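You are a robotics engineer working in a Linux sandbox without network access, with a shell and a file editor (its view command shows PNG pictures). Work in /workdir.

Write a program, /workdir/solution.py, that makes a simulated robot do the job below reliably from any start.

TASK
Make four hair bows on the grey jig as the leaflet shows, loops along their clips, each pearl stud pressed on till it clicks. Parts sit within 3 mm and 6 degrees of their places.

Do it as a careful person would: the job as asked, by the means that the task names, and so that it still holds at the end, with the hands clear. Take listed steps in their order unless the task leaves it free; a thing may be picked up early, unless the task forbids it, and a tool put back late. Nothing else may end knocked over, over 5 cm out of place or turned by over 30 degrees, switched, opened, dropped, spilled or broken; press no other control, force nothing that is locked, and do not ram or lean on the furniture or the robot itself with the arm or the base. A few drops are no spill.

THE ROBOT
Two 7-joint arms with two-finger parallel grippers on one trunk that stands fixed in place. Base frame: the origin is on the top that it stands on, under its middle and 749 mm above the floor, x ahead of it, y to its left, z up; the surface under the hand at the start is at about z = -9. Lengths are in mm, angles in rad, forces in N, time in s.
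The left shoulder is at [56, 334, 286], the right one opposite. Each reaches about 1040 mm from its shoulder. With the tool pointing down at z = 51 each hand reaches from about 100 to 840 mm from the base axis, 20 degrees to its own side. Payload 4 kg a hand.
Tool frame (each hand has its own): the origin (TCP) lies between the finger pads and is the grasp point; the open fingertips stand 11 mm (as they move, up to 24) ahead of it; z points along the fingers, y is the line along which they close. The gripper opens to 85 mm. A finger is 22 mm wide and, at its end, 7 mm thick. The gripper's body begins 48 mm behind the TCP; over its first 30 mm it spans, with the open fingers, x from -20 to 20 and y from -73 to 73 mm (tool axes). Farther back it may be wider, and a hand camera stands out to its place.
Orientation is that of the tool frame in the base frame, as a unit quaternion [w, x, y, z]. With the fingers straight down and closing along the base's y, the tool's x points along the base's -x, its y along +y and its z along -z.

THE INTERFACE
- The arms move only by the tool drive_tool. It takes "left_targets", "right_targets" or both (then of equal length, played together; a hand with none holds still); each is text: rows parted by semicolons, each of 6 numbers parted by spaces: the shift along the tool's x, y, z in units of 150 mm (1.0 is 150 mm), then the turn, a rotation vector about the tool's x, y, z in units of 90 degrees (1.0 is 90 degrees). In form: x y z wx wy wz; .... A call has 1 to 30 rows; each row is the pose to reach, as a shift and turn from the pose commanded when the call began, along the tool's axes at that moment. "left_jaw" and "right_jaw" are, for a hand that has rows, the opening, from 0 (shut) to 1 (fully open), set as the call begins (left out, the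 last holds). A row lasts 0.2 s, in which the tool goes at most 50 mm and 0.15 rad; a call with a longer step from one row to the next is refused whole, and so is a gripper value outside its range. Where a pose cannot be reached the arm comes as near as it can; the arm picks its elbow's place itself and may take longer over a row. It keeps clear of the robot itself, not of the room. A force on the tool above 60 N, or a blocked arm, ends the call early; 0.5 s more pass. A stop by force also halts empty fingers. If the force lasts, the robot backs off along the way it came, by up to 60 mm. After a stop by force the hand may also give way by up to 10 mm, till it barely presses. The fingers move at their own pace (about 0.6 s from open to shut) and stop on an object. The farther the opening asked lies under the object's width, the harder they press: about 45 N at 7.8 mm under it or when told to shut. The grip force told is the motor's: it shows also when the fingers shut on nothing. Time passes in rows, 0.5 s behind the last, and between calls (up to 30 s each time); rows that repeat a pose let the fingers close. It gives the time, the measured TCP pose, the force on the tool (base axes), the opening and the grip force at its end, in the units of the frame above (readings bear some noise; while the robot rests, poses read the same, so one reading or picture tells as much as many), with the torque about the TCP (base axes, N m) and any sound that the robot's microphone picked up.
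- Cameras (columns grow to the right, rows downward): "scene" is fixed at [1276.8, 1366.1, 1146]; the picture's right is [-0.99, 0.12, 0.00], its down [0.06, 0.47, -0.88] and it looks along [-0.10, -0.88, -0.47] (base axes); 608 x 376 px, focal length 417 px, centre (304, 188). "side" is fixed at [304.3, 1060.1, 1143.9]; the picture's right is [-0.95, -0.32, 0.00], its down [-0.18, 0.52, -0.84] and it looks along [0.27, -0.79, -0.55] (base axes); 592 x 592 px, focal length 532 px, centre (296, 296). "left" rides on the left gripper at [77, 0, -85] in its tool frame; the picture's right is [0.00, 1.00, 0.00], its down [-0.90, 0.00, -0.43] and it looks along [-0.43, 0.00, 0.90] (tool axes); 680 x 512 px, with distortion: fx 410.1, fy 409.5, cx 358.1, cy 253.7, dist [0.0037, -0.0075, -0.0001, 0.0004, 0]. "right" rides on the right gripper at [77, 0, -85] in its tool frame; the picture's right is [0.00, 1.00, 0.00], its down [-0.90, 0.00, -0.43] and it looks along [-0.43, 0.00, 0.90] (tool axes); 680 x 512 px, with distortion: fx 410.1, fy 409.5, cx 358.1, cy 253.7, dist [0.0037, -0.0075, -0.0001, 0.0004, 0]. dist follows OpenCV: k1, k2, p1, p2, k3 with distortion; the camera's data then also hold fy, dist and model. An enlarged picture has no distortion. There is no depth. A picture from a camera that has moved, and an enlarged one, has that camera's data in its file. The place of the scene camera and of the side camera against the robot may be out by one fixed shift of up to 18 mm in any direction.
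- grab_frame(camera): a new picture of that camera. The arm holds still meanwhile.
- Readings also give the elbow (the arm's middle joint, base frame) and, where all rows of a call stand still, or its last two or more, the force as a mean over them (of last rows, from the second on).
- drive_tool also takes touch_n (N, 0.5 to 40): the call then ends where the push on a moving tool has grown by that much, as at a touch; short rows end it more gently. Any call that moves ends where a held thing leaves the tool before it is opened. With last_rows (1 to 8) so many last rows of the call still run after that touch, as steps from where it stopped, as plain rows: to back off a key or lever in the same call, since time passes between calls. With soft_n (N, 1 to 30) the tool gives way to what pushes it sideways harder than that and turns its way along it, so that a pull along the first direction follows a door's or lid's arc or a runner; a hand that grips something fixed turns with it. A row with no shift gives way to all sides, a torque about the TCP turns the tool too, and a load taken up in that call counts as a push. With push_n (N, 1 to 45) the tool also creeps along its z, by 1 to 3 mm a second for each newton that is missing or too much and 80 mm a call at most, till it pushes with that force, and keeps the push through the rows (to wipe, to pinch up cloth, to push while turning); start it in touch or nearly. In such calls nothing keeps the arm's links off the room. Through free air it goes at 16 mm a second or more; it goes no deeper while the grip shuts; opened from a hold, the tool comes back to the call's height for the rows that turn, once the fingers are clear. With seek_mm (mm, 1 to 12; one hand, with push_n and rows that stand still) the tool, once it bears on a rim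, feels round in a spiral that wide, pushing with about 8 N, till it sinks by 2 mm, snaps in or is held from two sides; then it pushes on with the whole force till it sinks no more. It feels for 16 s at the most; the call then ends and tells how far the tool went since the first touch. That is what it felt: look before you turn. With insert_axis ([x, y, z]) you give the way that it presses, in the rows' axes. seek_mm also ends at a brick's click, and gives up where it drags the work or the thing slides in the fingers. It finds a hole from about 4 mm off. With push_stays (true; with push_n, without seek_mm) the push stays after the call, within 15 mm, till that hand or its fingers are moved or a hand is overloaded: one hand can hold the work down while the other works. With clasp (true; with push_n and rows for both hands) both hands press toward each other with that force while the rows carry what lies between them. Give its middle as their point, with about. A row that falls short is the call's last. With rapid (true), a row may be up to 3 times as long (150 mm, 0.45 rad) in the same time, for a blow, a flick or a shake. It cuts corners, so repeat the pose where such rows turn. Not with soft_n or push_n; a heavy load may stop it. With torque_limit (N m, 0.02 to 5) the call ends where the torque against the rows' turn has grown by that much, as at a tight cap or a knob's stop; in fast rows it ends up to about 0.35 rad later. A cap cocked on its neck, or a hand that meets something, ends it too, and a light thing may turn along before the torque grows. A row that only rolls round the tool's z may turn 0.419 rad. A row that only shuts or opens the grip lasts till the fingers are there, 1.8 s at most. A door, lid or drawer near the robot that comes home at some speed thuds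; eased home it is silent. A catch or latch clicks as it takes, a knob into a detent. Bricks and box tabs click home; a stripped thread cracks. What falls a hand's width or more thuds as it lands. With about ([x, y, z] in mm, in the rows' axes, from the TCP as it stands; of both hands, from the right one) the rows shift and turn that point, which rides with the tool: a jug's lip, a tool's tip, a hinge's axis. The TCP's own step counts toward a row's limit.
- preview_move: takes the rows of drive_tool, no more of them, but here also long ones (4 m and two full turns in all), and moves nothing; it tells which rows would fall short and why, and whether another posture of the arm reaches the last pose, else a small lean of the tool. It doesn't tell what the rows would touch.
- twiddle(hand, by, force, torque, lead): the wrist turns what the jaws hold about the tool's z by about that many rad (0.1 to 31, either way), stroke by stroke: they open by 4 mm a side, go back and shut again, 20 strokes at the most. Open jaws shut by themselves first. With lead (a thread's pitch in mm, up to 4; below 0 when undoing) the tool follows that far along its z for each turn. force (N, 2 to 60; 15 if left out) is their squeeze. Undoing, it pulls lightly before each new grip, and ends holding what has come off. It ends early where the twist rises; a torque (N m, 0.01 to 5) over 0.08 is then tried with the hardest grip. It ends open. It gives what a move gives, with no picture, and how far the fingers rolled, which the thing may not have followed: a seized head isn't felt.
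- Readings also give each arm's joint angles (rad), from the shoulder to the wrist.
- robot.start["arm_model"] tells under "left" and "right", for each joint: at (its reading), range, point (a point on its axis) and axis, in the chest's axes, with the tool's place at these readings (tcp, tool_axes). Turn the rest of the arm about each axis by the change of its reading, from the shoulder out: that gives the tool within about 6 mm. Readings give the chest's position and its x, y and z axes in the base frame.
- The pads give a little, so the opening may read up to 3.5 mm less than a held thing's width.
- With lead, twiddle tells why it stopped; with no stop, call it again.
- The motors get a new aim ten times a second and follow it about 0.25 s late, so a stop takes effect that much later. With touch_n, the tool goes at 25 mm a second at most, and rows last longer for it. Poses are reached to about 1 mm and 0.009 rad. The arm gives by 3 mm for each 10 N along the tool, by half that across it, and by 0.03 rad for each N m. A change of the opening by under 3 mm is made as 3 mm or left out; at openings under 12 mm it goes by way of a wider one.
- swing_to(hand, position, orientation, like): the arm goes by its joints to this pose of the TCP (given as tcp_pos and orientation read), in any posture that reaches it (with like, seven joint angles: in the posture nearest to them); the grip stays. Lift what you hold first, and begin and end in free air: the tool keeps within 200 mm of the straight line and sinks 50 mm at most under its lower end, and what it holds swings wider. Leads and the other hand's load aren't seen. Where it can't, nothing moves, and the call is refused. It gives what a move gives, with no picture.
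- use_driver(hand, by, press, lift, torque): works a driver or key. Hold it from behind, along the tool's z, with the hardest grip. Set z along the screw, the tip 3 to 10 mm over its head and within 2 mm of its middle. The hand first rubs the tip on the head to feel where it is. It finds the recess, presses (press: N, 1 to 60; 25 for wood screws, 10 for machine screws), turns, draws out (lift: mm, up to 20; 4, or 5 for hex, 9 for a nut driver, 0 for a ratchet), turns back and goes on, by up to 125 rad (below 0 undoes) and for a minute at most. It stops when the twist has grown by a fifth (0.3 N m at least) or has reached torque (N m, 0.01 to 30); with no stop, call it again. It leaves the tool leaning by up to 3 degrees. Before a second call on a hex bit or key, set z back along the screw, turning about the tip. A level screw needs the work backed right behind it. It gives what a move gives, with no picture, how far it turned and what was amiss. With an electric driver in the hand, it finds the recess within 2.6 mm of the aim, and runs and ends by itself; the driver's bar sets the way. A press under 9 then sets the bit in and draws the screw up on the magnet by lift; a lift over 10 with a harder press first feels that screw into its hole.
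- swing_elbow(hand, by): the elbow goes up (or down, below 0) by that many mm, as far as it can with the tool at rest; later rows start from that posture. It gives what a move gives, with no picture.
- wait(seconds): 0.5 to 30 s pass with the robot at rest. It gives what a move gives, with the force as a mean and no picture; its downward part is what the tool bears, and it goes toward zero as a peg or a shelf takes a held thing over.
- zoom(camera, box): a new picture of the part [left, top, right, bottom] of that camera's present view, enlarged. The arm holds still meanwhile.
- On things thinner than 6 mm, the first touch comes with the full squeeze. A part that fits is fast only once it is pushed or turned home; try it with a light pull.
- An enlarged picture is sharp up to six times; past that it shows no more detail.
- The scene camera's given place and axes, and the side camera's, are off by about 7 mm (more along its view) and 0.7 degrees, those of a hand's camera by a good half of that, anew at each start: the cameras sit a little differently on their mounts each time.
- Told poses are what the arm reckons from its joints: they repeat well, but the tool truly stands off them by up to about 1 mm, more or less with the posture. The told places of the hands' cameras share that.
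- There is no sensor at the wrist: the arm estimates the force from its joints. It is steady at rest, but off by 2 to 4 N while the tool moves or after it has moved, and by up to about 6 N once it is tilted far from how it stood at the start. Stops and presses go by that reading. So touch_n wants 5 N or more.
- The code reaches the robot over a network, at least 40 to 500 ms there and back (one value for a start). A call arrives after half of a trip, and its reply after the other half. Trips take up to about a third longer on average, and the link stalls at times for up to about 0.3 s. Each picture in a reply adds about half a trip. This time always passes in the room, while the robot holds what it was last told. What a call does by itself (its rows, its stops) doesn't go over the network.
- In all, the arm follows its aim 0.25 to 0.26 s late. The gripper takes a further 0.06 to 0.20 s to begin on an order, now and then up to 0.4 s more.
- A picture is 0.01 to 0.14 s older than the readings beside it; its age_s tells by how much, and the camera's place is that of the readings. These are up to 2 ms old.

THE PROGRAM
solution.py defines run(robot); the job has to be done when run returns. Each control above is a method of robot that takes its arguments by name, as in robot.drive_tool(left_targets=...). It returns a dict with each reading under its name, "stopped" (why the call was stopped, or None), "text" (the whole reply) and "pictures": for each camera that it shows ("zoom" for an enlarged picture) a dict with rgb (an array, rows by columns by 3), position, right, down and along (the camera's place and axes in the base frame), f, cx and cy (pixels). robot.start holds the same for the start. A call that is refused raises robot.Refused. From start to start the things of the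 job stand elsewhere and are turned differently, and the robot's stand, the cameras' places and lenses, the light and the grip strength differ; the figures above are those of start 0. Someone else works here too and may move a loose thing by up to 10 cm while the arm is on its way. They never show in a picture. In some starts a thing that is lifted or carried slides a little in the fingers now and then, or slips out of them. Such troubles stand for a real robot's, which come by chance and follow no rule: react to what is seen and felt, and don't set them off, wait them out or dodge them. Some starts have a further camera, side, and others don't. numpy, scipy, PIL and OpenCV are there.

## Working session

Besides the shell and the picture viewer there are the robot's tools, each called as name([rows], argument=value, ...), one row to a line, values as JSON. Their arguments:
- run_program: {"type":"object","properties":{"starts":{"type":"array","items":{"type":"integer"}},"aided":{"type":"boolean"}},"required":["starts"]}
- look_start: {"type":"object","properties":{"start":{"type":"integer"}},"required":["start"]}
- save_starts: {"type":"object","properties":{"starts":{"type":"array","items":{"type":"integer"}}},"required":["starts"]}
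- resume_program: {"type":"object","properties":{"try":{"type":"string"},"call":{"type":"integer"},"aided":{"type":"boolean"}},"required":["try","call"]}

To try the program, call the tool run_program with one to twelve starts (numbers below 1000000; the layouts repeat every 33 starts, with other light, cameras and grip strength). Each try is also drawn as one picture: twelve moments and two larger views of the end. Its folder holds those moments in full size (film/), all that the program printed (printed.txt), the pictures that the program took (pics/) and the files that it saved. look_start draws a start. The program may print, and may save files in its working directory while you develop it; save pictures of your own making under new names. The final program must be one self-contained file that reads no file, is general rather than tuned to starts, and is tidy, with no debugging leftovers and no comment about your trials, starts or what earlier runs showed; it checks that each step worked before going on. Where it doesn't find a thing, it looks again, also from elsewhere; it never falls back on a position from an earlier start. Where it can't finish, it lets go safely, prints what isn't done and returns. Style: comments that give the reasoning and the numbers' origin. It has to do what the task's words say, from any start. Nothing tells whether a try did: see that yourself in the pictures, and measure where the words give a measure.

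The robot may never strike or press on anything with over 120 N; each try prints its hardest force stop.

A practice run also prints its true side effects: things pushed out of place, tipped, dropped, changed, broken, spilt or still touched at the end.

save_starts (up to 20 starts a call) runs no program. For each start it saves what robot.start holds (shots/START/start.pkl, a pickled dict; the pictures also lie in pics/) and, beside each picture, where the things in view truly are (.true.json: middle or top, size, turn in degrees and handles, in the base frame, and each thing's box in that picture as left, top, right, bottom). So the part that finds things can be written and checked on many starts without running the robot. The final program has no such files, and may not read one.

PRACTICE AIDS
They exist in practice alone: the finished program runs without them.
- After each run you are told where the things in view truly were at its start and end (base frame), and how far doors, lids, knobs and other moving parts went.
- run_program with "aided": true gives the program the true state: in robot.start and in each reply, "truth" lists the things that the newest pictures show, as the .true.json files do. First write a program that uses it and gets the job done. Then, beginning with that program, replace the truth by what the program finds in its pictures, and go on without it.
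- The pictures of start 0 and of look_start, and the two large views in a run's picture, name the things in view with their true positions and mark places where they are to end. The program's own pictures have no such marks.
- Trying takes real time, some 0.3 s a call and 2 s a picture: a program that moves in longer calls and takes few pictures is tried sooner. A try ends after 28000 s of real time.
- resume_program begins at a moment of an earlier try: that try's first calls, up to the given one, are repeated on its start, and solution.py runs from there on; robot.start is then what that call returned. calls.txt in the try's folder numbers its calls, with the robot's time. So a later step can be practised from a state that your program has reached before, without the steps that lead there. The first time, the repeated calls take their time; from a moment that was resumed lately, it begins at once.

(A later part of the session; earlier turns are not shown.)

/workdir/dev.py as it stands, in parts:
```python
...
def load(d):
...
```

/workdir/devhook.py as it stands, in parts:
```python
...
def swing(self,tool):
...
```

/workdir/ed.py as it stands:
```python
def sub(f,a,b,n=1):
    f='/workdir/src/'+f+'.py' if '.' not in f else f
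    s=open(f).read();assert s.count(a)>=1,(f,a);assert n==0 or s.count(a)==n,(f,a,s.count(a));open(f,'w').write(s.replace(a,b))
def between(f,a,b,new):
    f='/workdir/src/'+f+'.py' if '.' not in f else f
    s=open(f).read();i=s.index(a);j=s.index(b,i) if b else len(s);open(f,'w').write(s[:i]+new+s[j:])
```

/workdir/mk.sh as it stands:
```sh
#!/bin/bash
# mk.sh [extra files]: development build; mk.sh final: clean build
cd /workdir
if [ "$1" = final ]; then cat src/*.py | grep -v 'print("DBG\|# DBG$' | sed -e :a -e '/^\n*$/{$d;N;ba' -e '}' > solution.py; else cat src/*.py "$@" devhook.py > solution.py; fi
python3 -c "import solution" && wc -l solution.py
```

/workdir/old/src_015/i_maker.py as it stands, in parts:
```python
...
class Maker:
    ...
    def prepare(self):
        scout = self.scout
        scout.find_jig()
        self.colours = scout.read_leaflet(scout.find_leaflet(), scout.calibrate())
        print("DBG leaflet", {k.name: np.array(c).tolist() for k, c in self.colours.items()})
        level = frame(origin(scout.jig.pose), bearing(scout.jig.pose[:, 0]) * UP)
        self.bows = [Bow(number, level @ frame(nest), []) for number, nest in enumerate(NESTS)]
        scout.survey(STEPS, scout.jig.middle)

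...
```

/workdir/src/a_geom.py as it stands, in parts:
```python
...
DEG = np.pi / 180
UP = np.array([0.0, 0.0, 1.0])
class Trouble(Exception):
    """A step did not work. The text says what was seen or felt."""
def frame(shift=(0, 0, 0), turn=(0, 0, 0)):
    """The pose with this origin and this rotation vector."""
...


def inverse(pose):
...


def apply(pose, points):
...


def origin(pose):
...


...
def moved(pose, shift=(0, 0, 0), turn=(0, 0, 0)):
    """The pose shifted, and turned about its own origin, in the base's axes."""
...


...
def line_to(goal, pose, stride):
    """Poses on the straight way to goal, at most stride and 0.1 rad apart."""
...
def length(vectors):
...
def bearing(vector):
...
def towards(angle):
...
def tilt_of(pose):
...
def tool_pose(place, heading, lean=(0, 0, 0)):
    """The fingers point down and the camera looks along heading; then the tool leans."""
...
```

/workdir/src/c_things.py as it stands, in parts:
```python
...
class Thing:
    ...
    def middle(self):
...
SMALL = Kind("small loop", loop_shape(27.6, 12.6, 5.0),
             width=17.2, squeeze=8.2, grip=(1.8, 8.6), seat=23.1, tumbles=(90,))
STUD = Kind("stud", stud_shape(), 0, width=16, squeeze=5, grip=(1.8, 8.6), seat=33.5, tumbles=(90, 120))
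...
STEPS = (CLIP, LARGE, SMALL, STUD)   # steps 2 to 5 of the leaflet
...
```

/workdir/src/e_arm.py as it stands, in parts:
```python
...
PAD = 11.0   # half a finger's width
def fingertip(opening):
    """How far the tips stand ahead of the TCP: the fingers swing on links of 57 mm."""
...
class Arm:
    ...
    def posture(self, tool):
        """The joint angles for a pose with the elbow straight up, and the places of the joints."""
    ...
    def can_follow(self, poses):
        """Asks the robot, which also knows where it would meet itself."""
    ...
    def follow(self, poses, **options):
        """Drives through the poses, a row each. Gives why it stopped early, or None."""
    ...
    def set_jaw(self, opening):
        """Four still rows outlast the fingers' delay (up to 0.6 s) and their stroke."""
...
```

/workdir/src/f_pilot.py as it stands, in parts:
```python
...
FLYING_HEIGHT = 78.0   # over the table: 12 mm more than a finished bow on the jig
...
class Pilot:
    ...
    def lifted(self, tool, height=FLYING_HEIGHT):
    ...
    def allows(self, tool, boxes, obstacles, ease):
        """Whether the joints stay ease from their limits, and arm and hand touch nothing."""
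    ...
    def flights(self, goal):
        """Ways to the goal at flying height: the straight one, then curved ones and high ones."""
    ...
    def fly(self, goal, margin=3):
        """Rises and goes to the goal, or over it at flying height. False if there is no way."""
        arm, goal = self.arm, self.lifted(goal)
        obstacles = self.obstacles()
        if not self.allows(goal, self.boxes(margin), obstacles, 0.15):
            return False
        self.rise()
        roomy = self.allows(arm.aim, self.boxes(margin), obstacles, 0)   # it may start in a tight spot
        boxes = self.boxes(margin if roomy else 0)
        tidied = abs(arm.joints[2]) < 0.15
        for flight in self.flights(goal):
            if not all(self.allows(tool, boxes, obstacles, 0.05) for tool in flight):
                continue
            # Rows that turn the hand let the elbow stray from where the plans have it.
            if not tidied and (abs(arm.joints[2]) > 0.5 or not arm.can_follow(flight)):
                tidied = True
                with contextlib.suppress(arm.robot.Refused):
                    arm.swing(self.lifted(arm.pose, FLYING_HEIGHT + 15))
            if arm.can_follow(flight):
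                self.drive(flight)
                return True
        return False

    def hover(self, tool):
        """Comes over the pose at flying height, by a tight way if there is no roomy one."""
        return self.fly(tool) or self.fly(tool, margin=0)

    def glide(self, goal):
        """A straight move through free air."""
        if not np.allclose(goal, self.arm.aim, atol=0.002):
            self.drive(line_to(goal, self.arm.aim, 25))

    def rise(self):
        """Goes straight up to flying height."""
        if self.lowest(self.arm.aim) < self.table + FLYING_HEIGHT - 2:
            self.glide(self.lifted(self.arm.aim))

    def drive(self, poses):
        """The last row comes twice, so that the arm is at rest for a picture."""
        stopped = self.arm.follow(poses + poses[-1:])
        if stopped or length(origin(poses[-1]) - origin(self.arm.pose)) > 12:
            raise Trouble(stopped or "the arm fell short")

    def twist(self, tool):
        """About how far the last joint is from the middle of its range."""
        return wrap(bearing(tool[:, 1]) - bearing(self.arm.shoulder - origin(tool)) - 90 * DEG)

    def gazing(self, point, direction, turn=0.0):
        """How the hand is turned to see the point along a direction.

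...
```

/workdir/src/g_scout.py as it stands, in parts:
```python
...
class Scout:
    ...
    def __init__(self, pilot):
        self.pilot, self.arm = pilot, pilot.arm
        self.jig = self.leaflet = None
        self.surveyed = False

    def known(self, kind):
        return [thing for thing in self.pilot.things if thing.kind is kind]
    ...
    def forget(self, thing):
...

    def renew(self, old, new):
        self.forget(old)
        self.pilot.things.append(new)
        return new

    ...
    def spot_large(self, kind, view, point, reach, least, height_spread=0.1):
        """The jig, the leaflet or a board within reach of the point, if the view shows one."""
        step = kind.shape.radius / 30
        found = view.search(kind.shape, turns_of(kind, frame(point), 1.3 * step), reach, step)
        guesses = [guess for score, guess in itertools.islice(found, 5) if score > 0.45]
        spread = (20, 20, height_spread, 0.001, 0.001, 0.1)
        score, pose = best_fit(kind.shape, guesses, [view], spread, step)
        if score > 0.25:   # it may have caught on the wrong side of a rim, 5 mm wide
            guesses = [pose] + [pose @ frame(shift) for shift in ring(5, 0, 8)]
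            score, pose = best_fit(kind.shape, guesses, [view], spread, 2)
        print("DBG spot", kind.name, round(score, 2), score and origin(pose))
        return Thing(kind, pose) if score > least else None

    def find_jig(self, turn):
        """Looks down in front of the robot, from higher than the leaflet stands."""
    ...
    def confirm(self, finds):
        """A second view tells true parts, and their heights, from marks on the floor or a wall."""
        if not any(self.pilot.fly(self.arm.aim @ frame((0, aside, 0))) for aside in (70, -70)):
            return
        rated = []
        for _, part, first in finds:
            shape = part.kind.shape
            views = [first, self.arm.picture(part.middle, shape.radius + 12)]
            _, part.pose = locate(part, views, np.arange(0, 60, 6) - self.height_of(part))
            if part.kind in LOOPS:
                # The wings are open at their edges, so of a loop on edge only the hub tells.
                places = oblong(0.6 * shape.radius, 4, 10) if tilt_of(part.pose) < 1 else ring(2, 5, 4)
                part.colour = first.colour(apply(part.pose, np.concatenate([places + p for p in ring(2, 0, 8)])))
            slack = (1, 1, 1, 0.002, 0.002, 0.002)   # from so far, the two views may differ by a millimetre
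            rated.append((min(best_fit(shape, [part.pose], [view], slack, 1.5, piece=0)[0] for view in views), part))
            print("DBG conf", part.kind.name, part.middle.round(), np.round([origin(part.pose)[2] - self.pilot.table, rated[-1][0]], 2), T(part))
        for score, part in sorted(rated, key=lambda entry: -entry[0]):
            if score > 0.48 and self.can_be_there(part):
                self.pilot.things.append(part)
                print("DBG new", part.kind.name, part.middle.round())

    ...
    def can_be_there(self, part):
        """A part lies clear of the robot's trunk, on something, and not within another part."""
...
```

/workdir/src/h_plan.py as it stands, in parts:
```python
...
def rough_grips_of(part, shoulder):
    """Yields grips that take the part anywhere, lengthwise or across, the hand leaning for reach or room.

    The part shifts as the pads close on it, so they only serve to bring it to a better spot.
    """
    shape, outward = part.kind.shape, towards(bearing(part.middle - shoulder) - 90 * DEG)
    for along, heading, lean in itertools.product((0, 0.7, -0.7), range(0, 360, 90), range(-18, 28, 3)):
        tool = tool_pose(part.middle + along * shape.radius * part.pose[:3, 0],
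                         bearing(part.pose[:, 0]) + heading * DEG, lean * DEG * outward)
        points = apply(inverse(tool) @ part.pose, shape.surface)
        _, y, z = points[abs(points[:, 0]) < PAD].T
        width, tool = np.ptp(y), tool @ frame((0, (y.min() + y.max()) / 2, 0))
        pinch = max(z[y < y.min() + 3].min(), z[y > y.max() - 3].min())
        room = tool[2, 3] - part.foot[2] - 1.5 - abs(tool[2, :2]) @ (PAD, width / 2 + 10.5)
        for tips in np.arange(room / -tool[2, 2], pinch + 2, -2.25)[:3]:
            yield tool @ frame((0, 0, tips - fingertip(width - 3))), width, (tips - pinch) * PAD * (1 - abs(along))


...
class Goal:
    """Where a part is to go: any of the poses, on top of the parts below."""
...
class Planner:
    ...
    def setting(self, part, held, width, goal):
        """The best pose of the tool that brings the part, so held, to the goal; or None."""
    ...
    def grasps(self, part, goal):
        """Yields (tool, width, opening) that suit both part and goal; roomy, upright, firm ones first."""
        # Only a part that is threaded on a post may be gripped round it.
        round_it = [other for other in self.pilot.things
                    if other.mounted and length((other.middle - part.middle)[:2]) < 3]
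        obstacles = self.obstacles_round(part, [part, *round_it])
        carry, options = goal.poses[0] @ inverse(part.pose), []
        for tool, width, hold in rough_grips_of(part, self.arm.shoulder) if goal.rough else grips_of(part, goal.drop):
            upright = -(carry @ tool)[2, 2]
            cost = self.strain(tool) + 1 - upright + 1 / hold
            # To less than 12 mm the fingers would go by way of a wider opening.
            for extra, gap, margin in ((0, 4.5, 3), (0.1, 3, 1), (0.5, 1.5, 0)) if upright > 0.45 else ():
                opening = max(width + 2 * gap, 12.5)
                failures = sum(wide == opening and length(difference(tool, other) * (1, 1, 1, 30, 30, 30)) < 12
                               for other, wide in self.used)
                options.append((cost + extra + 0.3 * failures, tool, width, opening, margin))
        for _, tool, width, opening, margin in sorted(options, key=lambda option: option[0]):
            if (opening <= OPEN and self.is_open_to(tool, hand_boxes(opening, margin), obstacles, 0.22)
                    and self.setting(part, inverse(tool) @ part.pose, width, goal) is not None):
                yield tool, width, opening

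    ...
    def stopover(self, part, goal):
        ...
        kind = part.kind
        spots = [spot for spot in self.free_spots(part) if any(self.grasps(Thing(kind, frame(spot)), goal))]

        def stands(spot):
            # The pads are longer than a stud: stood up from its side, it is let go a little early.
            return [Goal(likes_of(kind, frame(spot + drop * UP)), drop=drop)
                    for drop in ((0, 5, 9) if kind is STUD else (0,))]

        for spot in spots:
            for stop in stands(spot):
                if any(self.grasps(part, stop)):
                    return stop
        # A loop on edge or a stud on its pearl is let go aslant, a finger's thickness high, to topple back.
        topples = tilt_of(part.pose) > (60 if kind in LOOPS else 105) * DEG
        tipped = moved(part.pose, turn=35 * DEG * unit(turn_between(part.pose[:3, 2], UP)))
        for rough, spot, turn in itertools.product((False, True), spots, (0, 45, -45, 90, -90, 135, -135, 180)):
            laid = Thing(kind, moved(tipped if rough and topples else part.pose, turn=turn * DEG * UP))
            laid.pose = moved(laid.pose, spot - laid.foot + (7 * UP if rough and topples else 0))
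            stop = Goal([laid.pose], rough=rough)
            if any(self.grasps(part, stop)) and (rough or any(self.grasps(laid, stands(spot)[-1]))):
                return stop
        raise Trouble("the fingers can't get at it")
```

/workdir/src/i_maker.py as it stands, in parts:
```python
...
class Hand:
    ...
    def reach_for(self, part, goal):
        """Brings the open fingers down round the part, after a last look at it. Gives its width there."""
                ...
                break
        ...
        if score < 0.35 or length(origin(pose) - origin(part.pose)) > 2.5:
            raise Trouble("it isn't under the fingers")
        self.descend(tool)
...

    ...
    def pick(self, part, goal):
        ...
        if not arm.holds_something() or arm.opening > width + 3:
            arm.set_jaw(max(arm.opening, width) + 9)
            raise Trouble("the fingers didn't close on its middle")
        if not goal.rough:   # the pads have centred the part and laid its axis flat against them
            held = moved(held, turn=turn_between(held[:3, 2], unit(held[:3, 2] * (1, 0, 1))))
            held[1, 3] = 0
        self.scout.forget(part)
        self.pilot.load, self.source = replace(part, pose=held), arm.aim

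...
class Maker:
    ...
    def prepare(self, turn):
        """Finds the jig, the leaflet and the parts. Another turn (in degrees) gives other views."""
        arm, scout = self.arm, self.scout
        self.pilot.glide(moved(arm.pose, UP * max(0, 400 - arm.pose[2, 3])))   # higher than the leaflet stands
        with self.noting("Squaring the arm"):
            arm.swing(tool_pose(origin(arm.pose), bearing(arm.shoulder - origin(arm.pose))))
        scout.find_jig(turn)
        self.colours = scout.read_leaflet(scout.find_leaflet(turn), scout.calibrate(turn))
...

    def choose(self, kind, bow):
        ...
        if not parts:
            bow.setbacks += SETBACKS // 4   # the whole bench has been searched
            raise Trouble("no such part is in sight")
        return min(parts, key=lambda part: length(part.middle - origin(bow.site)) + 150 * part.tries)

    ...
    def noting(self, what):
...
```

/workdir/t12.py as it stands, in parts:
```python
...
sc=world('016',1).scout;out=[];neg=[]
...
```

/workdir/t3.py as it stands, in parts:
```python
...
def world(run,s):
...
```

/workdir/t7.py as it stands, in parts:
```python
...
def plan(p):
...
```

run_program(starts=[0], aided=true)

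```text
start 0: the program crashed; ended at 54 s after 30 calls; force stops 0; side effects: none; picture: runs/019_start0/film.png
truly, at the start (base frame, mm): bow jig middle [446.0, -50.0, 2.0], turned 137.0 degrees; bow clip middle [553.0, -390.0, 12.0], turned -128.0 degrees; large ribbon loop middle [674.0, -163.0, 5.0], turned 147.0 degrees; small ribbon loop middle [260.0, 95.0, 4.0], turned 134.0 degrees; bow clip middle [719.0, -278.0, 20.0], turned 123.0 degrees; large ribbon loop middle [703.0, -112.0, 5.0], turned 149.0 degrees; small ribbon loop middle [222.0, 63.0, 4.0], turned 135.0 degrees; bow clip middle [776.0, -252.0, 20.0], turned -24.0 degrees; large ribbon loop middle [616.0, -263.0, 5.0], turned 151.0 degrees; small ribbon loop middle [354.0, 174.0, 4.0], turned -60.0 degrees; bow clip middle [754.0, -310.0, 20.0], turned -122.0 degrees; large ribbon loop middle [645.0, -213.0, 5.0], turned 153.0 degrees; small ribbon loop middle [306.0, 143.0, 4.0], turned 129.0 degrees; pearl stud middle [245.0, 182.0, 7.0], turned 168.0 degrees; pearl stud middle [350.0, 292.0, -1.0], turned -150.0 degrees; pearl stud middle [268.0, 262.0, 7.0], turned 157.0 degrees
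truly, at the end (base frame, mm): bow jig middle [446.0, -50.0, 2.0], turned 137.0 degrees; large ribbon loop middle [674.0, -163.0, 5.0], turned 147.0 degrees; small ribbon loop middle [260.0, 95.0, 4.0], turned 134.0 degrees; bow clip middle [719.0, -278.0, 20.0], turned 123.0 degrees; large ribbon loop middle [703.0, -112.0, 5.0], turned 149.0 degrees; small ribbon loop middle [222.0, 63.0, 4.0], turned 135.0 degrees; bow clip middle [776.0, -252.0, 20.0], turned -24.0 degrees; large ribbon loop middle [616.0, -263.0, 5.0], turned 151.0 degrees; small ribbon loop middle [354.0, 174.0, 4.0], turned -60.0 degrees; bow clip middle [754.0, -310.0, 20.0], turned -122.0 degrees; large ribbon loop middle [645.0, -213.0, 5.0], turned 153.0 degrees; small ribbon loop middle [306.0, 143.0, 4.0], turned 129.0 degrees; pearl stud middle [245.0, 182.0, 7.0], turned 168.0 degrees; pearl stud middle [350.0, 292.0, -1.0], turned -150.0 degrees; pearl stud middle [268.0, 262.0, 7.0], turned 157.0 degrees; pearl stud middle [303.0, 225.0, 7.0], turned 30.0 degrees

Traceback (most recent call last):
  File "solution.py", line 1894, in run
    try:_run(r)
        ~~~~^^^
  File "solution.py", line 1833, in run
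    arm.follow(F[k:k+5]);q=arm.joints
    ~~~~~~~~~~^^^^^^^^^^
  File "solution.py", line 759, in follow
    reply = self.robot.drive_tool(**self.rows(batch), **options)
  File "solution.py", line 1849, in g
    try:o=f(**kw)
          ~^^^^^^
Refused: row 1 steps farther than a row can; nothing moved
```

```bash
cd /workdir && cut -c1-260 runs/019_start0/log.txt | tr -s ' ' | head -24
```

```text
 8.4 #-1 swing [-0.74 0.44 -1.24 1.52 0.42 1.47 2.64] [-1.07 0.21 -0.02 1.44 0. 1.5 -0. ] 
 17.7 #-1 swing [ 0.33 0.39 -0.39 1.1 0.14 1.68 2.47] [ 0.57 0.37 0.02 1.11 -0.01 1.67 0.01] 
 28.1 #-1 !! swing_elbow right hand out of reach, approached as far as the arm can: row 1
 28.1 #-1 15 [ 0.84 0.84 0.55 0.99 -0.41 1.4 -2.35] [ 0.8 0.82 0.44 0.99 -0.33 1.39 -2.39] [ 0. 1.36 -2.58] 1.2 0.1
 30.2 #-1 !! swing_elbow right hand out of reach, approached as far as the arm can: row 1
 30.2 #-1 20 [ 0.81 0.83 0.47 1. -0.35 1.38 -2.51] [ 0.73 0.81 0.28 0.99 -0.2 1.36 -2.59] [ 0. 1.35 -2.71] 1.3 0.5
 34.7 #-1 !! swing_elbow right hand out of reach, approached as far as the arm can: row 1
 34.7 #-1 5 [ 1.03 0.61 0.64 1.69 -0.59 0.38 -2.78] [ 0.97 0.59 0.55 1.68 -0.45 0.36 -2.9 ] [0.45 0.36 2.61] 1.3 0.1
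 36.6 #-1 !! swing_elbow right hand out of reach, approached as far as the arm can: row 1
 36.6 #-1 10 [ 0.95 0.58 0.5 1.79 -0.65 0.13 -2.8 ] [ 0.95 0.58 0.5 1.79 -0.65 0.13 -2.8 ] [1.06 0.2 1.9 ] 0.9 0.4
 51.8 #-1 !! swing_elbow right hand out of reach, approached as far as the arm can: row 1
 51.8 #-1 15 [ 1.03 1.36 1.99 0.96 -1.53 1.87 -3.06] [ 1.04 1.34 1.95 0.96 -1.5 1.85 -3.06] [0.17 1.29 2.57] 1.0 0.7
 52.6 #-1 !! drive_tool right hand out of reach, approached as far as the arm can: row 1 (row 1: joint 7 at its end (1 is at the shoulder); short by 1.0 mm and 0.122 rad)
 53.5 #-1 !! swing_elbow right hand out of reach, approached as far as the arm can: row 1
 53.5 #-1 20 [ 1.04 1.34 1.95 0.96 -1.5 1.85 -3.06] [ 1.04 1.34 1.95 0.96 -1.5 1.85 -3.06] [0.17 1.28 2.57] 0.9 0.1
 53.5 #-1 refused drive_tool row 1 steps farther than a row can; nothing moved
 53.5 #-1 Traceback (most recent call last):
 File "solution.py", line 1894, in run
 try:_run(r)
 ~~~~^^^
 File "solution.py", line 1833, in run
 arm.follow(F[k:k+5]);q=arm.joints
 ~~~~~~~~~~^^^^^^^^^^
 File "solution.py", line 759, in follow
```

```bash
cd /workdir && cat > e8.py <<'E'
from ed import *
sub('g_scout','''        step = kind.shape.radius / 30
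''','''        step = 5
''')
between('f_pilot','        tidied = abs(arm.joints[2]) < 0.15','    def hover','''        for flight in self.flights(goal):
            if not all(self.allows(tool, boxes, obstacles, 0.05) for tool in flight):
                continue
            steps = abs(np.diff([arm.posture(tool)[0] for tool in [arm.aim] + flight], axis=0))
            if steps.max() > 1:   # a joint would have to pass the end of its range
                continue
            if arm.can_follow(flight) or (self.square(0.15) and arm.can_follow(flight)):
                # The joints stray as the wrist's two rolls work, so the flight is made in legs.
                legs = np.cumsum(steps[:, 4] + steps[:, 6] / 4) // 0.6
                for leg in np.unique(legs):
                    self.drive([flight[k] for k in np.flatnonzero(legs == leg)])
                    self.square(0.5)
                return True
        return False

    def square(self, limit):
        """The arm picks its own posture. If a joint strays from the planned one by the limit, it is set back."""
        arm, tool = self.arm, self.arm.aim
        stray = abs(arm.joints - arm.posture(tool)[0]).max()
        if stray < limit:
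            return False
        self.glide(self.lifted(tool, FLYING_HEIGHT + min(25 * stray ** 2, 50)))   # a swing sags by up to 50 mm
        with contextlib.suppress(arm.robot.Refused):
            arm.swing(arm.aim)
        if abs(arm.joints[2]) > 1.1:   # any farther, and the upper arm comes down as low as the leaflet
            self.take_off()
            raise Trouble("the elbow has swung too far aside")
        self.glide(tool)
        return True

    def take_off(self):
        """Goes higher than the leaflet stands, and there stands the hand upright with its joints mid range."""
        arm = self.arm
        arm.follow(line_to(moved(arm.aim, UP * max(0, 400 - arm.aim[2, 3])), arm.aim, 25))
        out = origin(arm.pose) - arm.shoulder
        place = arm.shoulder * (1, 1, 0) + 470 * towards(bearing(out)) + 400 * UP
        arm.swing(tool_pose(place, bearing(-out)))

''')
between('i_maker','        arm, scout = self.arm, self.scout\n        self.pilot.glide','        scout.find_jig(turn)','''        scout = self.scout
        with self.noting("Raising the arm"):
            self.pilot.take_off()
''')
# phantoms
sub('g_scout','''        self.surveyed = False
''','''        self.surveyed = False
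        self.doubts = []   # places where a part seemed to be, and wasn't at a closer look
''')
sub('g_scout','''    def renew(self''','''    def doubt(self, part):
        """A rim or a nest can look like a part. To be found there again, it has to show more clearly."""
        if not part.mounted:
            self.forget(part)
            self.doubts.append(part.middle)

    def renew(self''')
sub('g_scout','''            if score > 0.48 and self.can_be_there(part):''','''            doubts = sum(length(place - part.middle) < 20 for place in self.doubts)
            if score > min(0.48 + 0.07 * doubts, 0.68) and self.can_be_there(part):''')
sub('i_maker','''            raise Trouble("it isn't under the fingers")''','''            self.scout.doubt(part)
            raise Trouble("it isn't under the fingers")''')
sub('i_maker','''            self.scout.forget(part)
            raise Trouble("it isn't where''','''            self.scout.doubt(part)
            raise Trouble("it isn't where''')
sub('i_maker','''            arm.set_jaw(max(arm.opening, width) + 9)
''','''            arm.set_jaw(max(arm.opening, width) + 9)
            self.scout.doubt(part)
''')
sub('i_maker','''   # the whole bench has been searched
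''','''   # the whole bench has been searched
            self.scout.doubts.clear()
''')
# planner
sub('h_plan','itertools.product((0, 0.7, -0.7), range(0, 360, 90), range(-18, 28, 3))','itertools.product((0, 0.7, -0.7, 0.95, -0.95), range(0, 360, 30), range(-18, 28, 3))')
sub('h_plan','''            yield tool @ frame((0, 0, tips - fingertip(width - 3))), width, (tips - pinch) * PAD * (1 - abs(along))''','''            hold = (tips - pinch) * PAD * (1 - abs(along)) * (0.03 if heading % 90 else 1)
            yield tool @ frame((0, 0, tips - fingertip(width - 3))), width, hold''')
sub('h_plan','anywhere, lengthwise or across, the hand','anywhere and any way round, the hand')
sub('h_plan','''        """Yields (tool, width, opening) that suit both part and goal; roomy, upright, firm ones first."""
''','''        """Yields (tool, width, opening) that suit both the part and the goal."""
        for tool, width, opening in itertools.islice(self.takes(part, goal), 600):
            if self.setting(part, inverse(tool) @ part.pose, width, goal) is not None:
                yield tool, width, opening

    def takes(self, part, goal):
        """Yields the grips for which there is room where the part lies; roomy, upright, firm ones first."""
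''')
between('h_plan','        for spot in spots:\n            for stop in stands','        # A loop on edge','''        anywhere = Goal([frame()], drop=9 if kind is STUD else 0)
        for spot in spots if any(self.takes(part, anywhere)) else ():
            for stop in stands(spot):
                if any(self.grasps(part, stop)):
                    return stop
''')
sub('h_plan','''        for rough, spot, turn in itertools.product((False, True), spots,''','''        ways = [rough for rough in (False, True) if any(self.takes(part, Goal([part.pose], rough=rough)))]
        for rough, spot, turn in itertools.product(ways, spots,''')
E
python3 e8.py && ./mk.sh && python3 t12.py | cut -c1-200 && python3 t7.py | cut -c1-130 | sed -n '2p;8,13p' && cat > t11.py <<'E'
from t3 import *
import t7
def at(run,s,n):
    m=world(run,s);tr,L=load(f'runs/{run}_start{s}');sc=m.scout
    for k in STEPS:
        for p in sc.known(k): sc.forget(p)
    for t in L[n]['truth']:
        for k in STEPS:
            if k.name.split()[0] in t['name'] and 'board' not in t['name']:
                p=moved(frame(turn=(t.get('tilt',0)*DEG,0,0)),turn=t['yaw']*DEG*UP);x=Thing(k,moved(p,t['centre']-apply(p,k.shape.middle)));m.pilot.things.append(x)
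                x.mounted=min(length((x.middle-origin(b.site))[:2]) for b in m.bows)<4
    t7.m=m;return m
m=at('018',19,240)
for p in m.scout.known(SMALL):
    if p.middle[1]<80 and not p.mounted: print(tilt_of(p.pose)/DEG);t7.plan(p)
E
python3 t11.py; grep -B2 "can't get" runs/018_start19/log.txt | head -8 | cut -c1-130;  grep -B2 "can't get" runs/018_start46/log.txt | cut -c1-130
```

```text
1924 solution.py
36 [  0.72   0.    -2.    92.   131.  ] [  0.77   0.96   0.    92.   131.  ] [  0.82   0.98  -0.    92.   131.  ]
[0.71, 0.71, 0.77, 0.0, 0.0, 0.0, 0.0, 0.75, 0.71, 0.78, 0.0, 0.0, 0.0, 0.0, 0.76, 0.77, 0.76, 0.72, 0.0, 0.0, 0.0]
large loop [771. -78.   6.] 754 0 9 [19. 28.] [-0.2  0.8 28.8] stop [214. 190.   1.] 0.0 True 0.8
large loop [ 820. -160.    6.] 779 0 15 [19.6 28.6] [-0.   1.3 30.6] stop [ 713. -219.    1.] 0.0 True 0.8
small loop [ 800. -160.    6.] 759 90 12 [55.1 64.1] [-1.1 -0.  23.9] stop [ 701. -130.    1.] 0.0 True 0.8
clip [ 805. -180.    8.] 759 180 6 [11.5 20.5] [22.6 -6.8 22.6] stop [ 708. -198.    8.] 0.0 True 1.9
stud [ 802. -168.    9.] 759 -180 12 [16.3 25.3] [ 0.  -8.1 20. ] stop [ 711. -211.    9.] 0.0 True 1.6
small loop [413.  81.  -2.] 541 -90 0 [55.1 61.1] [ 0.   0.  21.8] stop [214. 190.   1.] 0.0 True 2.2
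large loop [409.  85.  -2.] 542 -90 0 [81.3 84.3] [ 0.   0.  14.2] stop [ 668. -152.    1.] 0.0 True 4.1
7.999999999999981
small loop [384.  59.  18.] the fingers can't get at it 12.2
 253.7 #84 measure clip 4 [ 484.42 -286.87   -0.12] [ 5.57 86.98  0.68] T[ 0.   0.1 -0. ] yaw 0.6 tilt 90
 253.7 #84 flat 0.68 T[0.5 0.3 0. ] yaw 0.5 tilt 90
 253.7 #84 The clip for bow 3: the fingers can't get at it
--
 411.4 #110 measure clip 4 [ 484.75 -286.74    0.89] [ 6.59 88.97  0.67] T[0.3 0.2 0.3] yaw 0.7 tilt 90
 411.4 #110 flat 0.66 T[0.4 0.3 0. ] yaw 0.5 tilt 90
 411.4 #110 The clip for bow 4: the fingers can't get at it
--
 820.2 #178 measure small loop 2 [385.65 -24.11   7.47] [17.4   3.82  0.75] T[ 1.  -1.  -1.3] yaw -0.8 tilt 167
 820.2 #178 flat 0.69 T[ 1.1 -0.8 -2.7] yaw -0.7 tilt 167
 820.2 #178 The small loop for bow 2: the fingers can't get at it
```

```bash
cd /workdir && ls && wc -l src/*.py && cat mk.sh && cat devhook.py && ls runs | tail -20
```

```text
c1.py
c2.py
c3.py
cal0.py
collect.py
dev.py
devhook.py
dims.py
dims2.py
e1.py
e2.py
e3.py
e4.py
e5.py
e6.py
e7.py
e8.py
ed.py
exp.py
ik0.py
inj.py
leaf0.py
lg.sh
lib0.py
meas.py
mk.sh
mont.py
multi.py
old
pics
plan.py
pr.py
runs
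shots
show.py
sl.py
solution.py
src
start0
summ.py
t1.py
t10.py
t11.py
t12.py
t2.py
t3.py
t4.py
t5.py
t6.py
t7.py
t8.py
t9.py
tmp
tr.sh
x1.py
  115 src/a_geom.py
  102 src/b_shape.py
  141 src/c_things.py
  292 src/d_view.py
  157 src/e_arm.py
  158 src/f_pilot.py
  304 src/g_scout.py
  166 src/h_plan.py
  429 src/i_maker.py
 1864 total
#!/bin/bash
# mk.sh [extra files]: development build; mk.sh final: clean build
cd /workdir
if [ "$1" = final ]; then cat src/*.py | grep -v 'print("DBG\|# DBG$' | sed -e :a -e '/^\n*$/{$d;N;ba' -e '}' > solution.py; else cat src/*.py "$@" devhook.py > solution.py; fi
python3 -c "import solution" && wc -l solution.py
# ---- dev only ----
import pickle, sys, time, traceback
LIMIT=globals().get("LIMIT",2200);LOG=[];_run=run;_picture=Arm.picture;_note=Arm.note;_follow=Arm.follow;_swing=Arm.swing;_can=Arm.can_follow
np.set_printoptions(precision=2,suppress=True,linewidth=200)
class _Robot:
    def __init__(s,r): s._r=r;s.start=r.start;s.Refused=r.Refused;s.last=None;s.t=0;s.n=0
    def __getattr__(s,k):
        f=getattr(s._r,k)
        def g(**kw):
            s.n+=1
            if s.t>LIMIT or time.process_time()>LIMIT*.8: raise SystemExit('dev limit')
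            try:o=f(**kw)
            except s.Refused as e: print('DBG refused',k,e);raise
            s.last=o;s.t=o.get('time',s.t)
            for l in o['text'].split('\n'):
                if l.startswith('heard') or ('stopped' in l and 'as much as was asked' not in l) or 'out of reach' in l or 'fall short' in l or 'would meet' in l: print('DBG !!',k,l[:260])
            return o
        return g
TRUTH=[]
def T(part,tool=None):
    """measured minus true"""
    c=[t for t in TRUTH if part.kind.name.split()[0] in t['name']]
    if not c: return ''
    t=min(c,key=lambda t:length(t['centre']-part.middle));d=part.middle-t['centre']
    if length(d)>25: return 'T?'
    if tool is not None: d=d@tool[:3,:3]
    return 'T%s yaw %.1f tilt %d'%(d.round(1),wrap(bearing(part.pose[:,0])/DEG-t['yaw'],180) if part.kind.period else 0,t.get('tilt',0))
def picture(self,point,radius):
    v=_picture(self,point,radius);TRUTH[:]=self.robot.last.get('truth') or [];f=sys._getframe(1)
    while f.f_code.co_name in('look','<listcomp>','<genexpr>'): f=f.f_back
    v.n=len(LOG);o=self.robot.last
    LOG.append(dict(tag=f.f_code.co_name,pic={k:x for k,x in o['pictures']['zoom'].items() if k!='rgb'},cover=v.cover,corr=self.correction,point=np.array(point),tool=self.pose,truth=o.get('truth'),t=self.robot.t,call=self.robot.n,fits=[]))
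    return v
Arm.picture=picture
_agreement=agreement
def agreement(shape,pose,views,piece=None):
    r=_agreement(shape,pose,views,piece)
    if 1:
        name=[k for k,x in globals().items() if x is shape or getattr(x,'shape',None) is shape];name=name[0] if name else 'LARGE' if shape.radius>36 else 'SMALL'
        for v in views: LOG[v.n]['fits'].append((name,pose,r))
    return r
def swing(self,tool):
    q=self.joints;_swing(self,tool);print('DBG swing',q,self.joints,self.robot.last['stopped'] or '')
Arm.swing=swing
class _Out:
    def __init__(s,r,out): s.f=open('log.txt','w');s.r=r;s.out=out;s.buf=''
    def write(s,x):
        s.buf+=x
        if s.buf.endswith('\n'):
            if not s.buf.startswith('DBG'):
                s.k=getattr(s,'k',0)+1
                if s.k<5 or not s.buf.startswith('The '): s.out.write(s.buf[:100].rstrip()+'\n')
            s.f.write('%6.1f #%d %s'%(s.r.t,len(LOG)-1,s.buf.replace('DBG ','')));s.buf='';s.f.flush()
    def flush(s): pass
def run(robot):
    r=_Robot(robot);out=sys.stdout;sys.stdout=_Out(r,out);t0=time.process_time()
    try:_run(r)
    except Exception: print('DBG',traceback.format_exc());raise
    finally:
        print('DBG cpu',time.process_time()-t0);sys.stdout=out;pickle.dump((robot.start.get('truth'),LOG),open('log.pkl','wb'))
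015_start6
016_start1
016_start16
016_start18
016_start3
016_start5
016_start9
017_start10
017_start12
017_start13
017_start14
017_start7
017_start8
018_start15
018_start17
018_start19
018_start40
018_start46
018_start47
019_start0
```

```bash
cd /workdir && cat src/a_geom.py src/b_shape.py src/c_things.py
```

```text
"""Makes four hair bows on the jig, in the order of the leaflet.

Every thing on the bench has a small solid model. Its edges are fitted to
enlarged pictures of the hand cameras, which are first calibrated on the jig.
Each part is measured where it lies, again in the fingers, and once more on the
jig. Lengths are in mm, angles in rad, and a pose is a 4 x 4 matrix.
"""
import contextlib
import itertools
import re
from dataclasses import dataclass, replace
from functools import cached_property

import cv2
import numpy as np
from scipy.optimize import linear_sum_assignment
from scipy.spatial import ConvexHull
from scipy.spatial.transform import Rotation

# ----------------------------------------------------------------------------
# Geometry
# ----------------------------------------------------------------------------

DEG = np.pi / 180
UP = np.array([0.0, 0.0, 1.0])


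class Trouble(Exception):
    """A step did not work. The text says what was seen or felt."""


def frame(shift=(0, 0, 0), turn=(0, 0, 0)):
    """The pose with this origin and this rotation vector."""
    pose = np.eye(4)
    pose[:3, :3] = cv2.Rodrigues(np.array(turn, float))[0]
    pose[:3, 3] = shift
    return pose


def inverse(pose):
    return np.linalg.inv(pose)


def apply(pose, points):
    return np.asarray(points, float) @ pose[:3, :3].T + pose[:3, 3]


def origin(pose):
    return pose[:3, 3]


def turn_of(pose):
    return Rotation.from_matrix(pose[:3, :3]).as_rotvec()


def moved(pose, shift=(0, 0, 0), turn=(0, 0, 0)):
    """The pose shifted, and turned about its own origin, in the base's axes."""
    result = frame(turn=turn) @ pose
    result[:3, 3] = origin(pose) + shift
    return result


def difference(goal, pose):
    """The shift and the turn (six numbers) with which moved() takes pose to goal."""
    return np.r_[origin(goal) - origin(pose), turn_of(goal[:3, :3] @ pose[:3, :3].T)]


def line_to(goal, pose, stride):
    """Poses on the straight way to goal, at most stride and 0.1 rad apart."""
    way = difference(goal, pose)
    count = int(max(length(way[:3]) / stride, length(way[3:]) / 0.1)) + 1
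    return [moved(pose, way[:3] * k / count, way[3:] * k / count) for k in range(1, count + 1)]


def length(vectors):
    return np.linalg.norm(vectors, axis=-1)


def unit(vectors):
    return vectors / np.maximum(length(vectors), 1e-9)[..., None]


def wrap(angle, period=2 * np.pi):
    return (angle + period / 2) % period - period / 2


def bearing(vector):
    return np.arctan2(vector[1], vector[0])


def towards(angle):
    return np.array([np.cos(angle), np.sin(angle), 0.0])


def turn_between(a, b):
    """The shortest turn that takes the direction a to the direction b."""
    axis = np.cross(a, b)
    return unit(axis) * np.arctan2(length(axis), a @ b)


def tilt_of(pose):
    return np.arccos(np.clip(pose[2, 2], -1, 1))


def tool_pose(place, heading, lean=(0, 0, 0)):
    """The fingers point down and the camera looks along heading; then the tool leans."""
    down = frame(turn=heading * UP) @ np.diag([-1.0, 1.0, -1.0, 1.0])
    return moved(down, place, lean)


def heading_and_lean(tool):
    lean = turn_between(-UP, tool[:3, 2])
    return bearing(-moved(tool, turn=-lean)[:3, 0]), lean


# ----------------------------------------------------------------------------
# Solid models
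# ----------------------------------------------------------------------------

def oblong(x, y, z):
    return np.array([(x, y, z), (-x, y, z), (-x, -y, z), (x, -y, z)], float)


def block(x, y, bottom, top):
    return np.r_[oblong(x, y, bottom), oblong(x, y, top)]


def ring(radius, z, count=40):
    angles = np.arange(count) * 2 * np.pi / count
    return np.c_[radius * np.cos(angles), radius * np.sin(angles), np.full(count, z)]


def lathe(*profile, count=40):
    """The corners of a round solid, from (radius, height) pairs."""
    return np.concatenate([ring(radius, z, count) for radius, z in profile])


def faces_of(solid):
    """The planes (n, d) round a convex solid: n . x + d is below zero inside."""
    return np.unique(ConvexHull(solid).equations.round(5), axis=0)


def surface_of(solid, spacing):
    """Points all over a convex solid, about spacing apart."""
    points = [solid]
    for a, b, c in solid[ConvexHull(solid).simplices]:
        u, v = np.meshgrid(*(np.linspace(0, 1, int(2 * length(end - a) / spacing) + 2) for end in (b, c)))
        points.append((a + u[..., None] * (b - a) + v[..., None] * (c - a))[u + v <= 1])
    points = np.concatenate(points)
    return points[np.unique(np.floor(points / [spacing, spacing, 1.0]), axis=0, return_index=True)[1]]


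def hidden(points, eye, solids, skin=0.0):
    """Which points have one of the convex solids, less its skin, between them and the eye."""
    result = np.zeros(len(points), bool)
    for faces in solids:
        start = points @ faces[:, :3].T + faces[:, 3] + skin
        rate = faces[:, :3] @ eye + faces[:, 3] + skin - start
        crossing = -start / np.where(rate == 0, 1e-9, rate)
        enters = np.where(rate < 0, crossing, 0).max(axis=1, initial=0)
        leaves = np.where(rate >= 0, crossing, 1).min(axis=1, initial=1)
        result |= enters < leaves
    return result


class Shape:
    """Convex solids and outlines drawn on them, with points spaced along all their edges.

    An outline shows from the side where it runs anticlockwise. vague tells for each
    solid and outline how far its edges may seem to lie from where they are.
    """

    def __init__(self, solids, outlines=(), spacing=1.0, vague=0.0):
        self.recipe = solids, outlines, spacing, vague
        self.corners = np.concatenate(solids)
        self.middle = (self.corners.min(axis=0) + self.corners.max(axis=0)) / 2
        self.radius = length(self.corners - self.middle).max()
        self.surface = np.concatenate([surface_of(solid, 2 * spacing) for solid in solids])
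        self.solids = [faces_of(solid) for solid in solids]
        lines = []
        for piece, solid in enumerate(solids):
            hull = ConvexHull(solid)
            for face, k in itertools.product(range(len(hull.simplices)), range(3)):
                other = hull.neighbors[face, k]
                normals = hull.equations[[face, other], :3]
                if face < other and normals[0] @ normals[1] < 0.9999:
                    ends = solid[np.delete(hull.simplices[face], k)]
                    # Facets that meet at under 25 degrees stand for a round surface.
                    lines.append((*ends, normals, normals[0] @ normals[1] < 0.9, piece))
        for piece, outline in enumerate(outlines, len(solids)):
            normal = unit(np.cross(outline[1] - outline[0], outline[2] - outline[1]))
            for a, b in zip(outline, np.roll(outline, 1, axis=0)):
                lines.append((a, b, np.array([normal, normal]), True, piece))
        samples = []
        for a, b, *rest in lines:
            count = max(1, round(length(b - a) / spacing))
            step = (b - a) / count
            samples += [(a + (k + 0.5) * step, step, *rest) for k in range(count)]
        self.points, self.steps, self.normals, self.sharp, self.piece = map(np.array, zip(*samples))
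        self.vague = np.broadcast_to(vague, len(solids) + len(outlines))[self.piece]

    def narrowed(self, share):
        """The same shape, squashed to a share of its size along y."""
        solids, outlines, *rest = self.recipe
        return Shape(*([piece * (1, share, 1) for piece in pieces] for pieces in (solids, outlines)), *rest)

    def seen_from(self, eye):
        """The numbers of the points that show as an edge from eye (in the shape's axes)."""
        facing = np.einsum("nij,nj->ni", self.normals, eye - self.points) > 0
        shown = np.flatnonzero((facing[:, 0] != facing[:, 1]) | (self.sharp & facing[:, 0]))
        return shown[~hidden(self.points[shown], eye, self.solids, skin=0.1)]

    def solids_at(self, pose):
        back = inverse(pose)
        return [faces @ back for faces in self.solids]


# ----------------------------------------------------------------------------
# The things of the job. Sizes are measured from enlarged pictures of them.
# ----------------------------------------------------------------------------

SIDES = np.array([(1, 1, 0), (1, -1, 0), (-1, -1, 0), (-1, 1, 0)])
NESTS = SIDES * [58, 38, 0]            # from the middle of the jig's upper face
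DOTS = SIDES * [109, 38, 0] + UP / 2   # the coloured dot beside each nest
JIG_HEIGHT = 16.0
NEST_HEIGHT = 5.0
BOARD_FLOOR = 8.0
POST_HEIGHT = 41.0
SHEET = frame(5.3 * UP, (60 * DEG, 0, 0))   # the leaflet's sheet on its stand
DRAWING = SHEET @ frame((126.1, 63.8, 0)) @ np.diag([0.572, 0.572, 1, 1])  # its view from above


def jig_shape():
    """A plate with four nests. Each has four walls with a chamfer on the inside."""
    section = [(0, 0), (0, 3.5), (1.4, NEST_HEIGHT), (4.1, NEST_HEIGHT), (4.1, 0)]
    side = np.array([(x, 7.5 + out, z) for x in (-25.55, 25.55) for out, z in section])
    end = np.array([(25.55 + out, y, z) for y in (-11.6, 11.6) for out, z in section])
    walls = [wall * [s, s, 1] + nest for nest in NESTS for wall in (side, end) for s in (1, -1)]
    return Shape([block(119.6, 79.7, 0.5 - JIG_HEIGHT, -0.5), *walls],
                 [ring(6, 0, 24) + dot for dot in DOTS], spacing=2.5)


def board_shape():
    rims = [apply(frame(turn=k * 90 * DEG * UP), block(125, 2.5, 0, 12) + (0, 122.5, 0)) for k in range(4)]
    return Shape([block(123, 123, 1, BOARD_FLOOR), *rims], spacing=2.5, vague=0.9)


def leaflet_shape():
    """The sheet, and all the room behind it that its struts and foot take."""
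    sheet = apply(SHEET, oblong(210, 150, 0) + (0, 150, 0))
    return Shape([np.r_[sheet, block(210, 1, 0, 5) + (0, 192, 0)]], spacing=5.0)


def print_shape():
    """The leaflet's pictures of the jig. They stand out even where the sheet is as pale as the bench."""
    slanted = np.array([(-69, -19.1, 0), (47.4, -42.8, 0), (69, 19.1, 0), (-47.4, 42.8, 0)])
    panels = ((1, -24.6, 68.7), (0.66, -150.6, 187), (0.66, 151.4, 184.4), (0.66, -150.6, 53.7))
    return Shape([apply(DRAWING, block(120, 80, -0.3, 0))],
                 [apply(SHEET, scale * slanted + (x, y, 0)) for scale, x, y in panels], spacing=2.5)


def post_solid():
    return lathe((2.25, 12), (2.25, 39.5), (2.08, 40), (1.15, POST_HEIGHT), count=24)


def clip_shape():
    """The steel body mirrors the room in its rounded edges, so they are vague. The post is not."""
    slot = apply(frame((0, -6.7, 6), (90 * DEG, 0, 0)), oblong(18, 1.85, 0))
    return Shape([post_solid(), block(24.6, 6.7, 1, 12.5)], [slot, slot * [-1, -1, 1]], vague=(0, 0.9, 0.9, 0.9))


def loop_shape(end, half_width, half_height):
    """A hub with a hole, and two wings that widen towards their round ends."""
    angles = np.linspace(0.1, 1.47, 8)
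    x = np.r_[np.linspace(5, end - 5.2, 6, endpoint=False), end - 5.2 + 5.2 * np.sin(angles)]
    inward = (end - x) / (end - 5)
    y = half_width - (half_width - 6) * inward ** 1.7
    z = (half_height - (half_height - 4.7) * inward ** 3) * np.r_[np.ones(6), np.cos(angles)]
    wing = np.concatenate([np.c_[x, a * y, 5.1 + b * z] for a in (1, -1) for b in (1, -1)])
    return Shape([lathe((7.5, 0), (7.5, 10.4)), wing, wing * [-1, 1, 1]], [ring(2.75, 10.4, 24)],
                 vague=(0, 0.5, 0.5, 0))


def stud_shape():
    angles = np.arange(0, 81, 10) * DEG
    pearl = lathe(*zip(6.55 * np.cos(angles), 9.8 + 6.55 * np.sin(angles)), count=32)
    return Shape([lathe((8, 0), (8, 9.6), (6.5, 10.6)), pearl])


@dataclass(eq=False)
class Kind:
    """A sort of thing. The z axis of a part is the post's, and its origin is at its bottom."""
    name: str
    shape: Shape
    period: float = np.pi   # the turn about z after which it looks the same; 0 if it is round
    width: float = 0.0      # between the pads as they meet the post, the loop's waist or the stud's cup
    squeeze: float = 0.0    # how much narrower the opening has to be to hold it with 20 N or more
    grip: tuple = ()        # the fingertips stay over the first height and pinch at the second
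    seat: float = 0.0       # its height over the nest's floor in a finished bow
    tumbles: tuple = ()     # turns about x, in degrees, that leave it lying on another face


@dataclass(eq=False)
class Thing:
    kind: Kind
    pose: np.ndarray
    colour: np.ndarray = None
    mounted: bool = False
    tries: int = 0

    @property
    def middle(self):
        return apply(self.pose, self.kind.shape.middle)

    @property
    def foot(self):
        """The point under its middle, as low as its lowest corner."""
        return np.r_[self.middle[:2], apply(self.pose, self.kind.shape.corners)[:, 2].min()]

    @property
    def solids(self):
        return self.kind.shape.solids_at(self.pose)


POST = Shape([post_solid()], spacing=0.5)
JIG = Kind("jig", jig_shape())
BOARD = Kind("board", board_shape(), np.pi / 2)
LEAFLET = Kind("leaflet", leaflet_shape(), 2 * np.pi)
PRINT = Kind("print", print_shape(), 2 * np.pi)
CLIP = Kind("clip", clip_shape(), width=4.5, squeeze=3.5, grip=(16, 31), tumbles=(90,))
LARGE = Kind("large loop", loop_shape(40.7, 18.25, 5.4),
             width=18.3, squeeze=9.3, grip=(1.8, 8.6), seat=12.7, tumbles=(90,))
SMALL = Kind("small loop", loop_shape(27.6, 12.6, 5.0),
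             width=17.2, squeeze=8.2, grip=(1.8, 8.6), seat=23.1, tumbles=(90,))
STUD = Kind("stud", stud_shape(), 0, width=16, squeeze=5, grip=(1.8, 8.6), seat=33.5, tumbles=(90, 120))
LOOPS = (LARGE, SMALL)
STEPS = (CLIP, LARGE, SMALL, STUD)   # steps 2 to 5 of the leaflet


def turns_of(kind, pose, step):
    """The pose turned about the vertical, so finely that no edge moves by more than step."""
    period = kind.period if tilt_of(pose) < 0.5 else 2 * np.pi
    count = int(period * kind.shape.radius / step) + 1
    return [moved(pose, turn=UP * period * k / count) for k in range(count)]


def likes_of(kind, pose):
    """The poses in which an upright part looks the same."""
    return [pose @ frame(turn=turn * UP) for turn in np.arange(0, 6.28, kind.period or 30 * DEG)]


def rests_of(kind, point):
    """The poses in which a part can lie on a flat top at the point."""
    poses = [frame(turn=(angle * DEG, 0, 0)) for angle in kind.tumbles]
    return [frame(point)] + [moved(pose, point - UP * apply(pose, kind.shape.corners)[:, 2].min())
                             for pose in poses]
```

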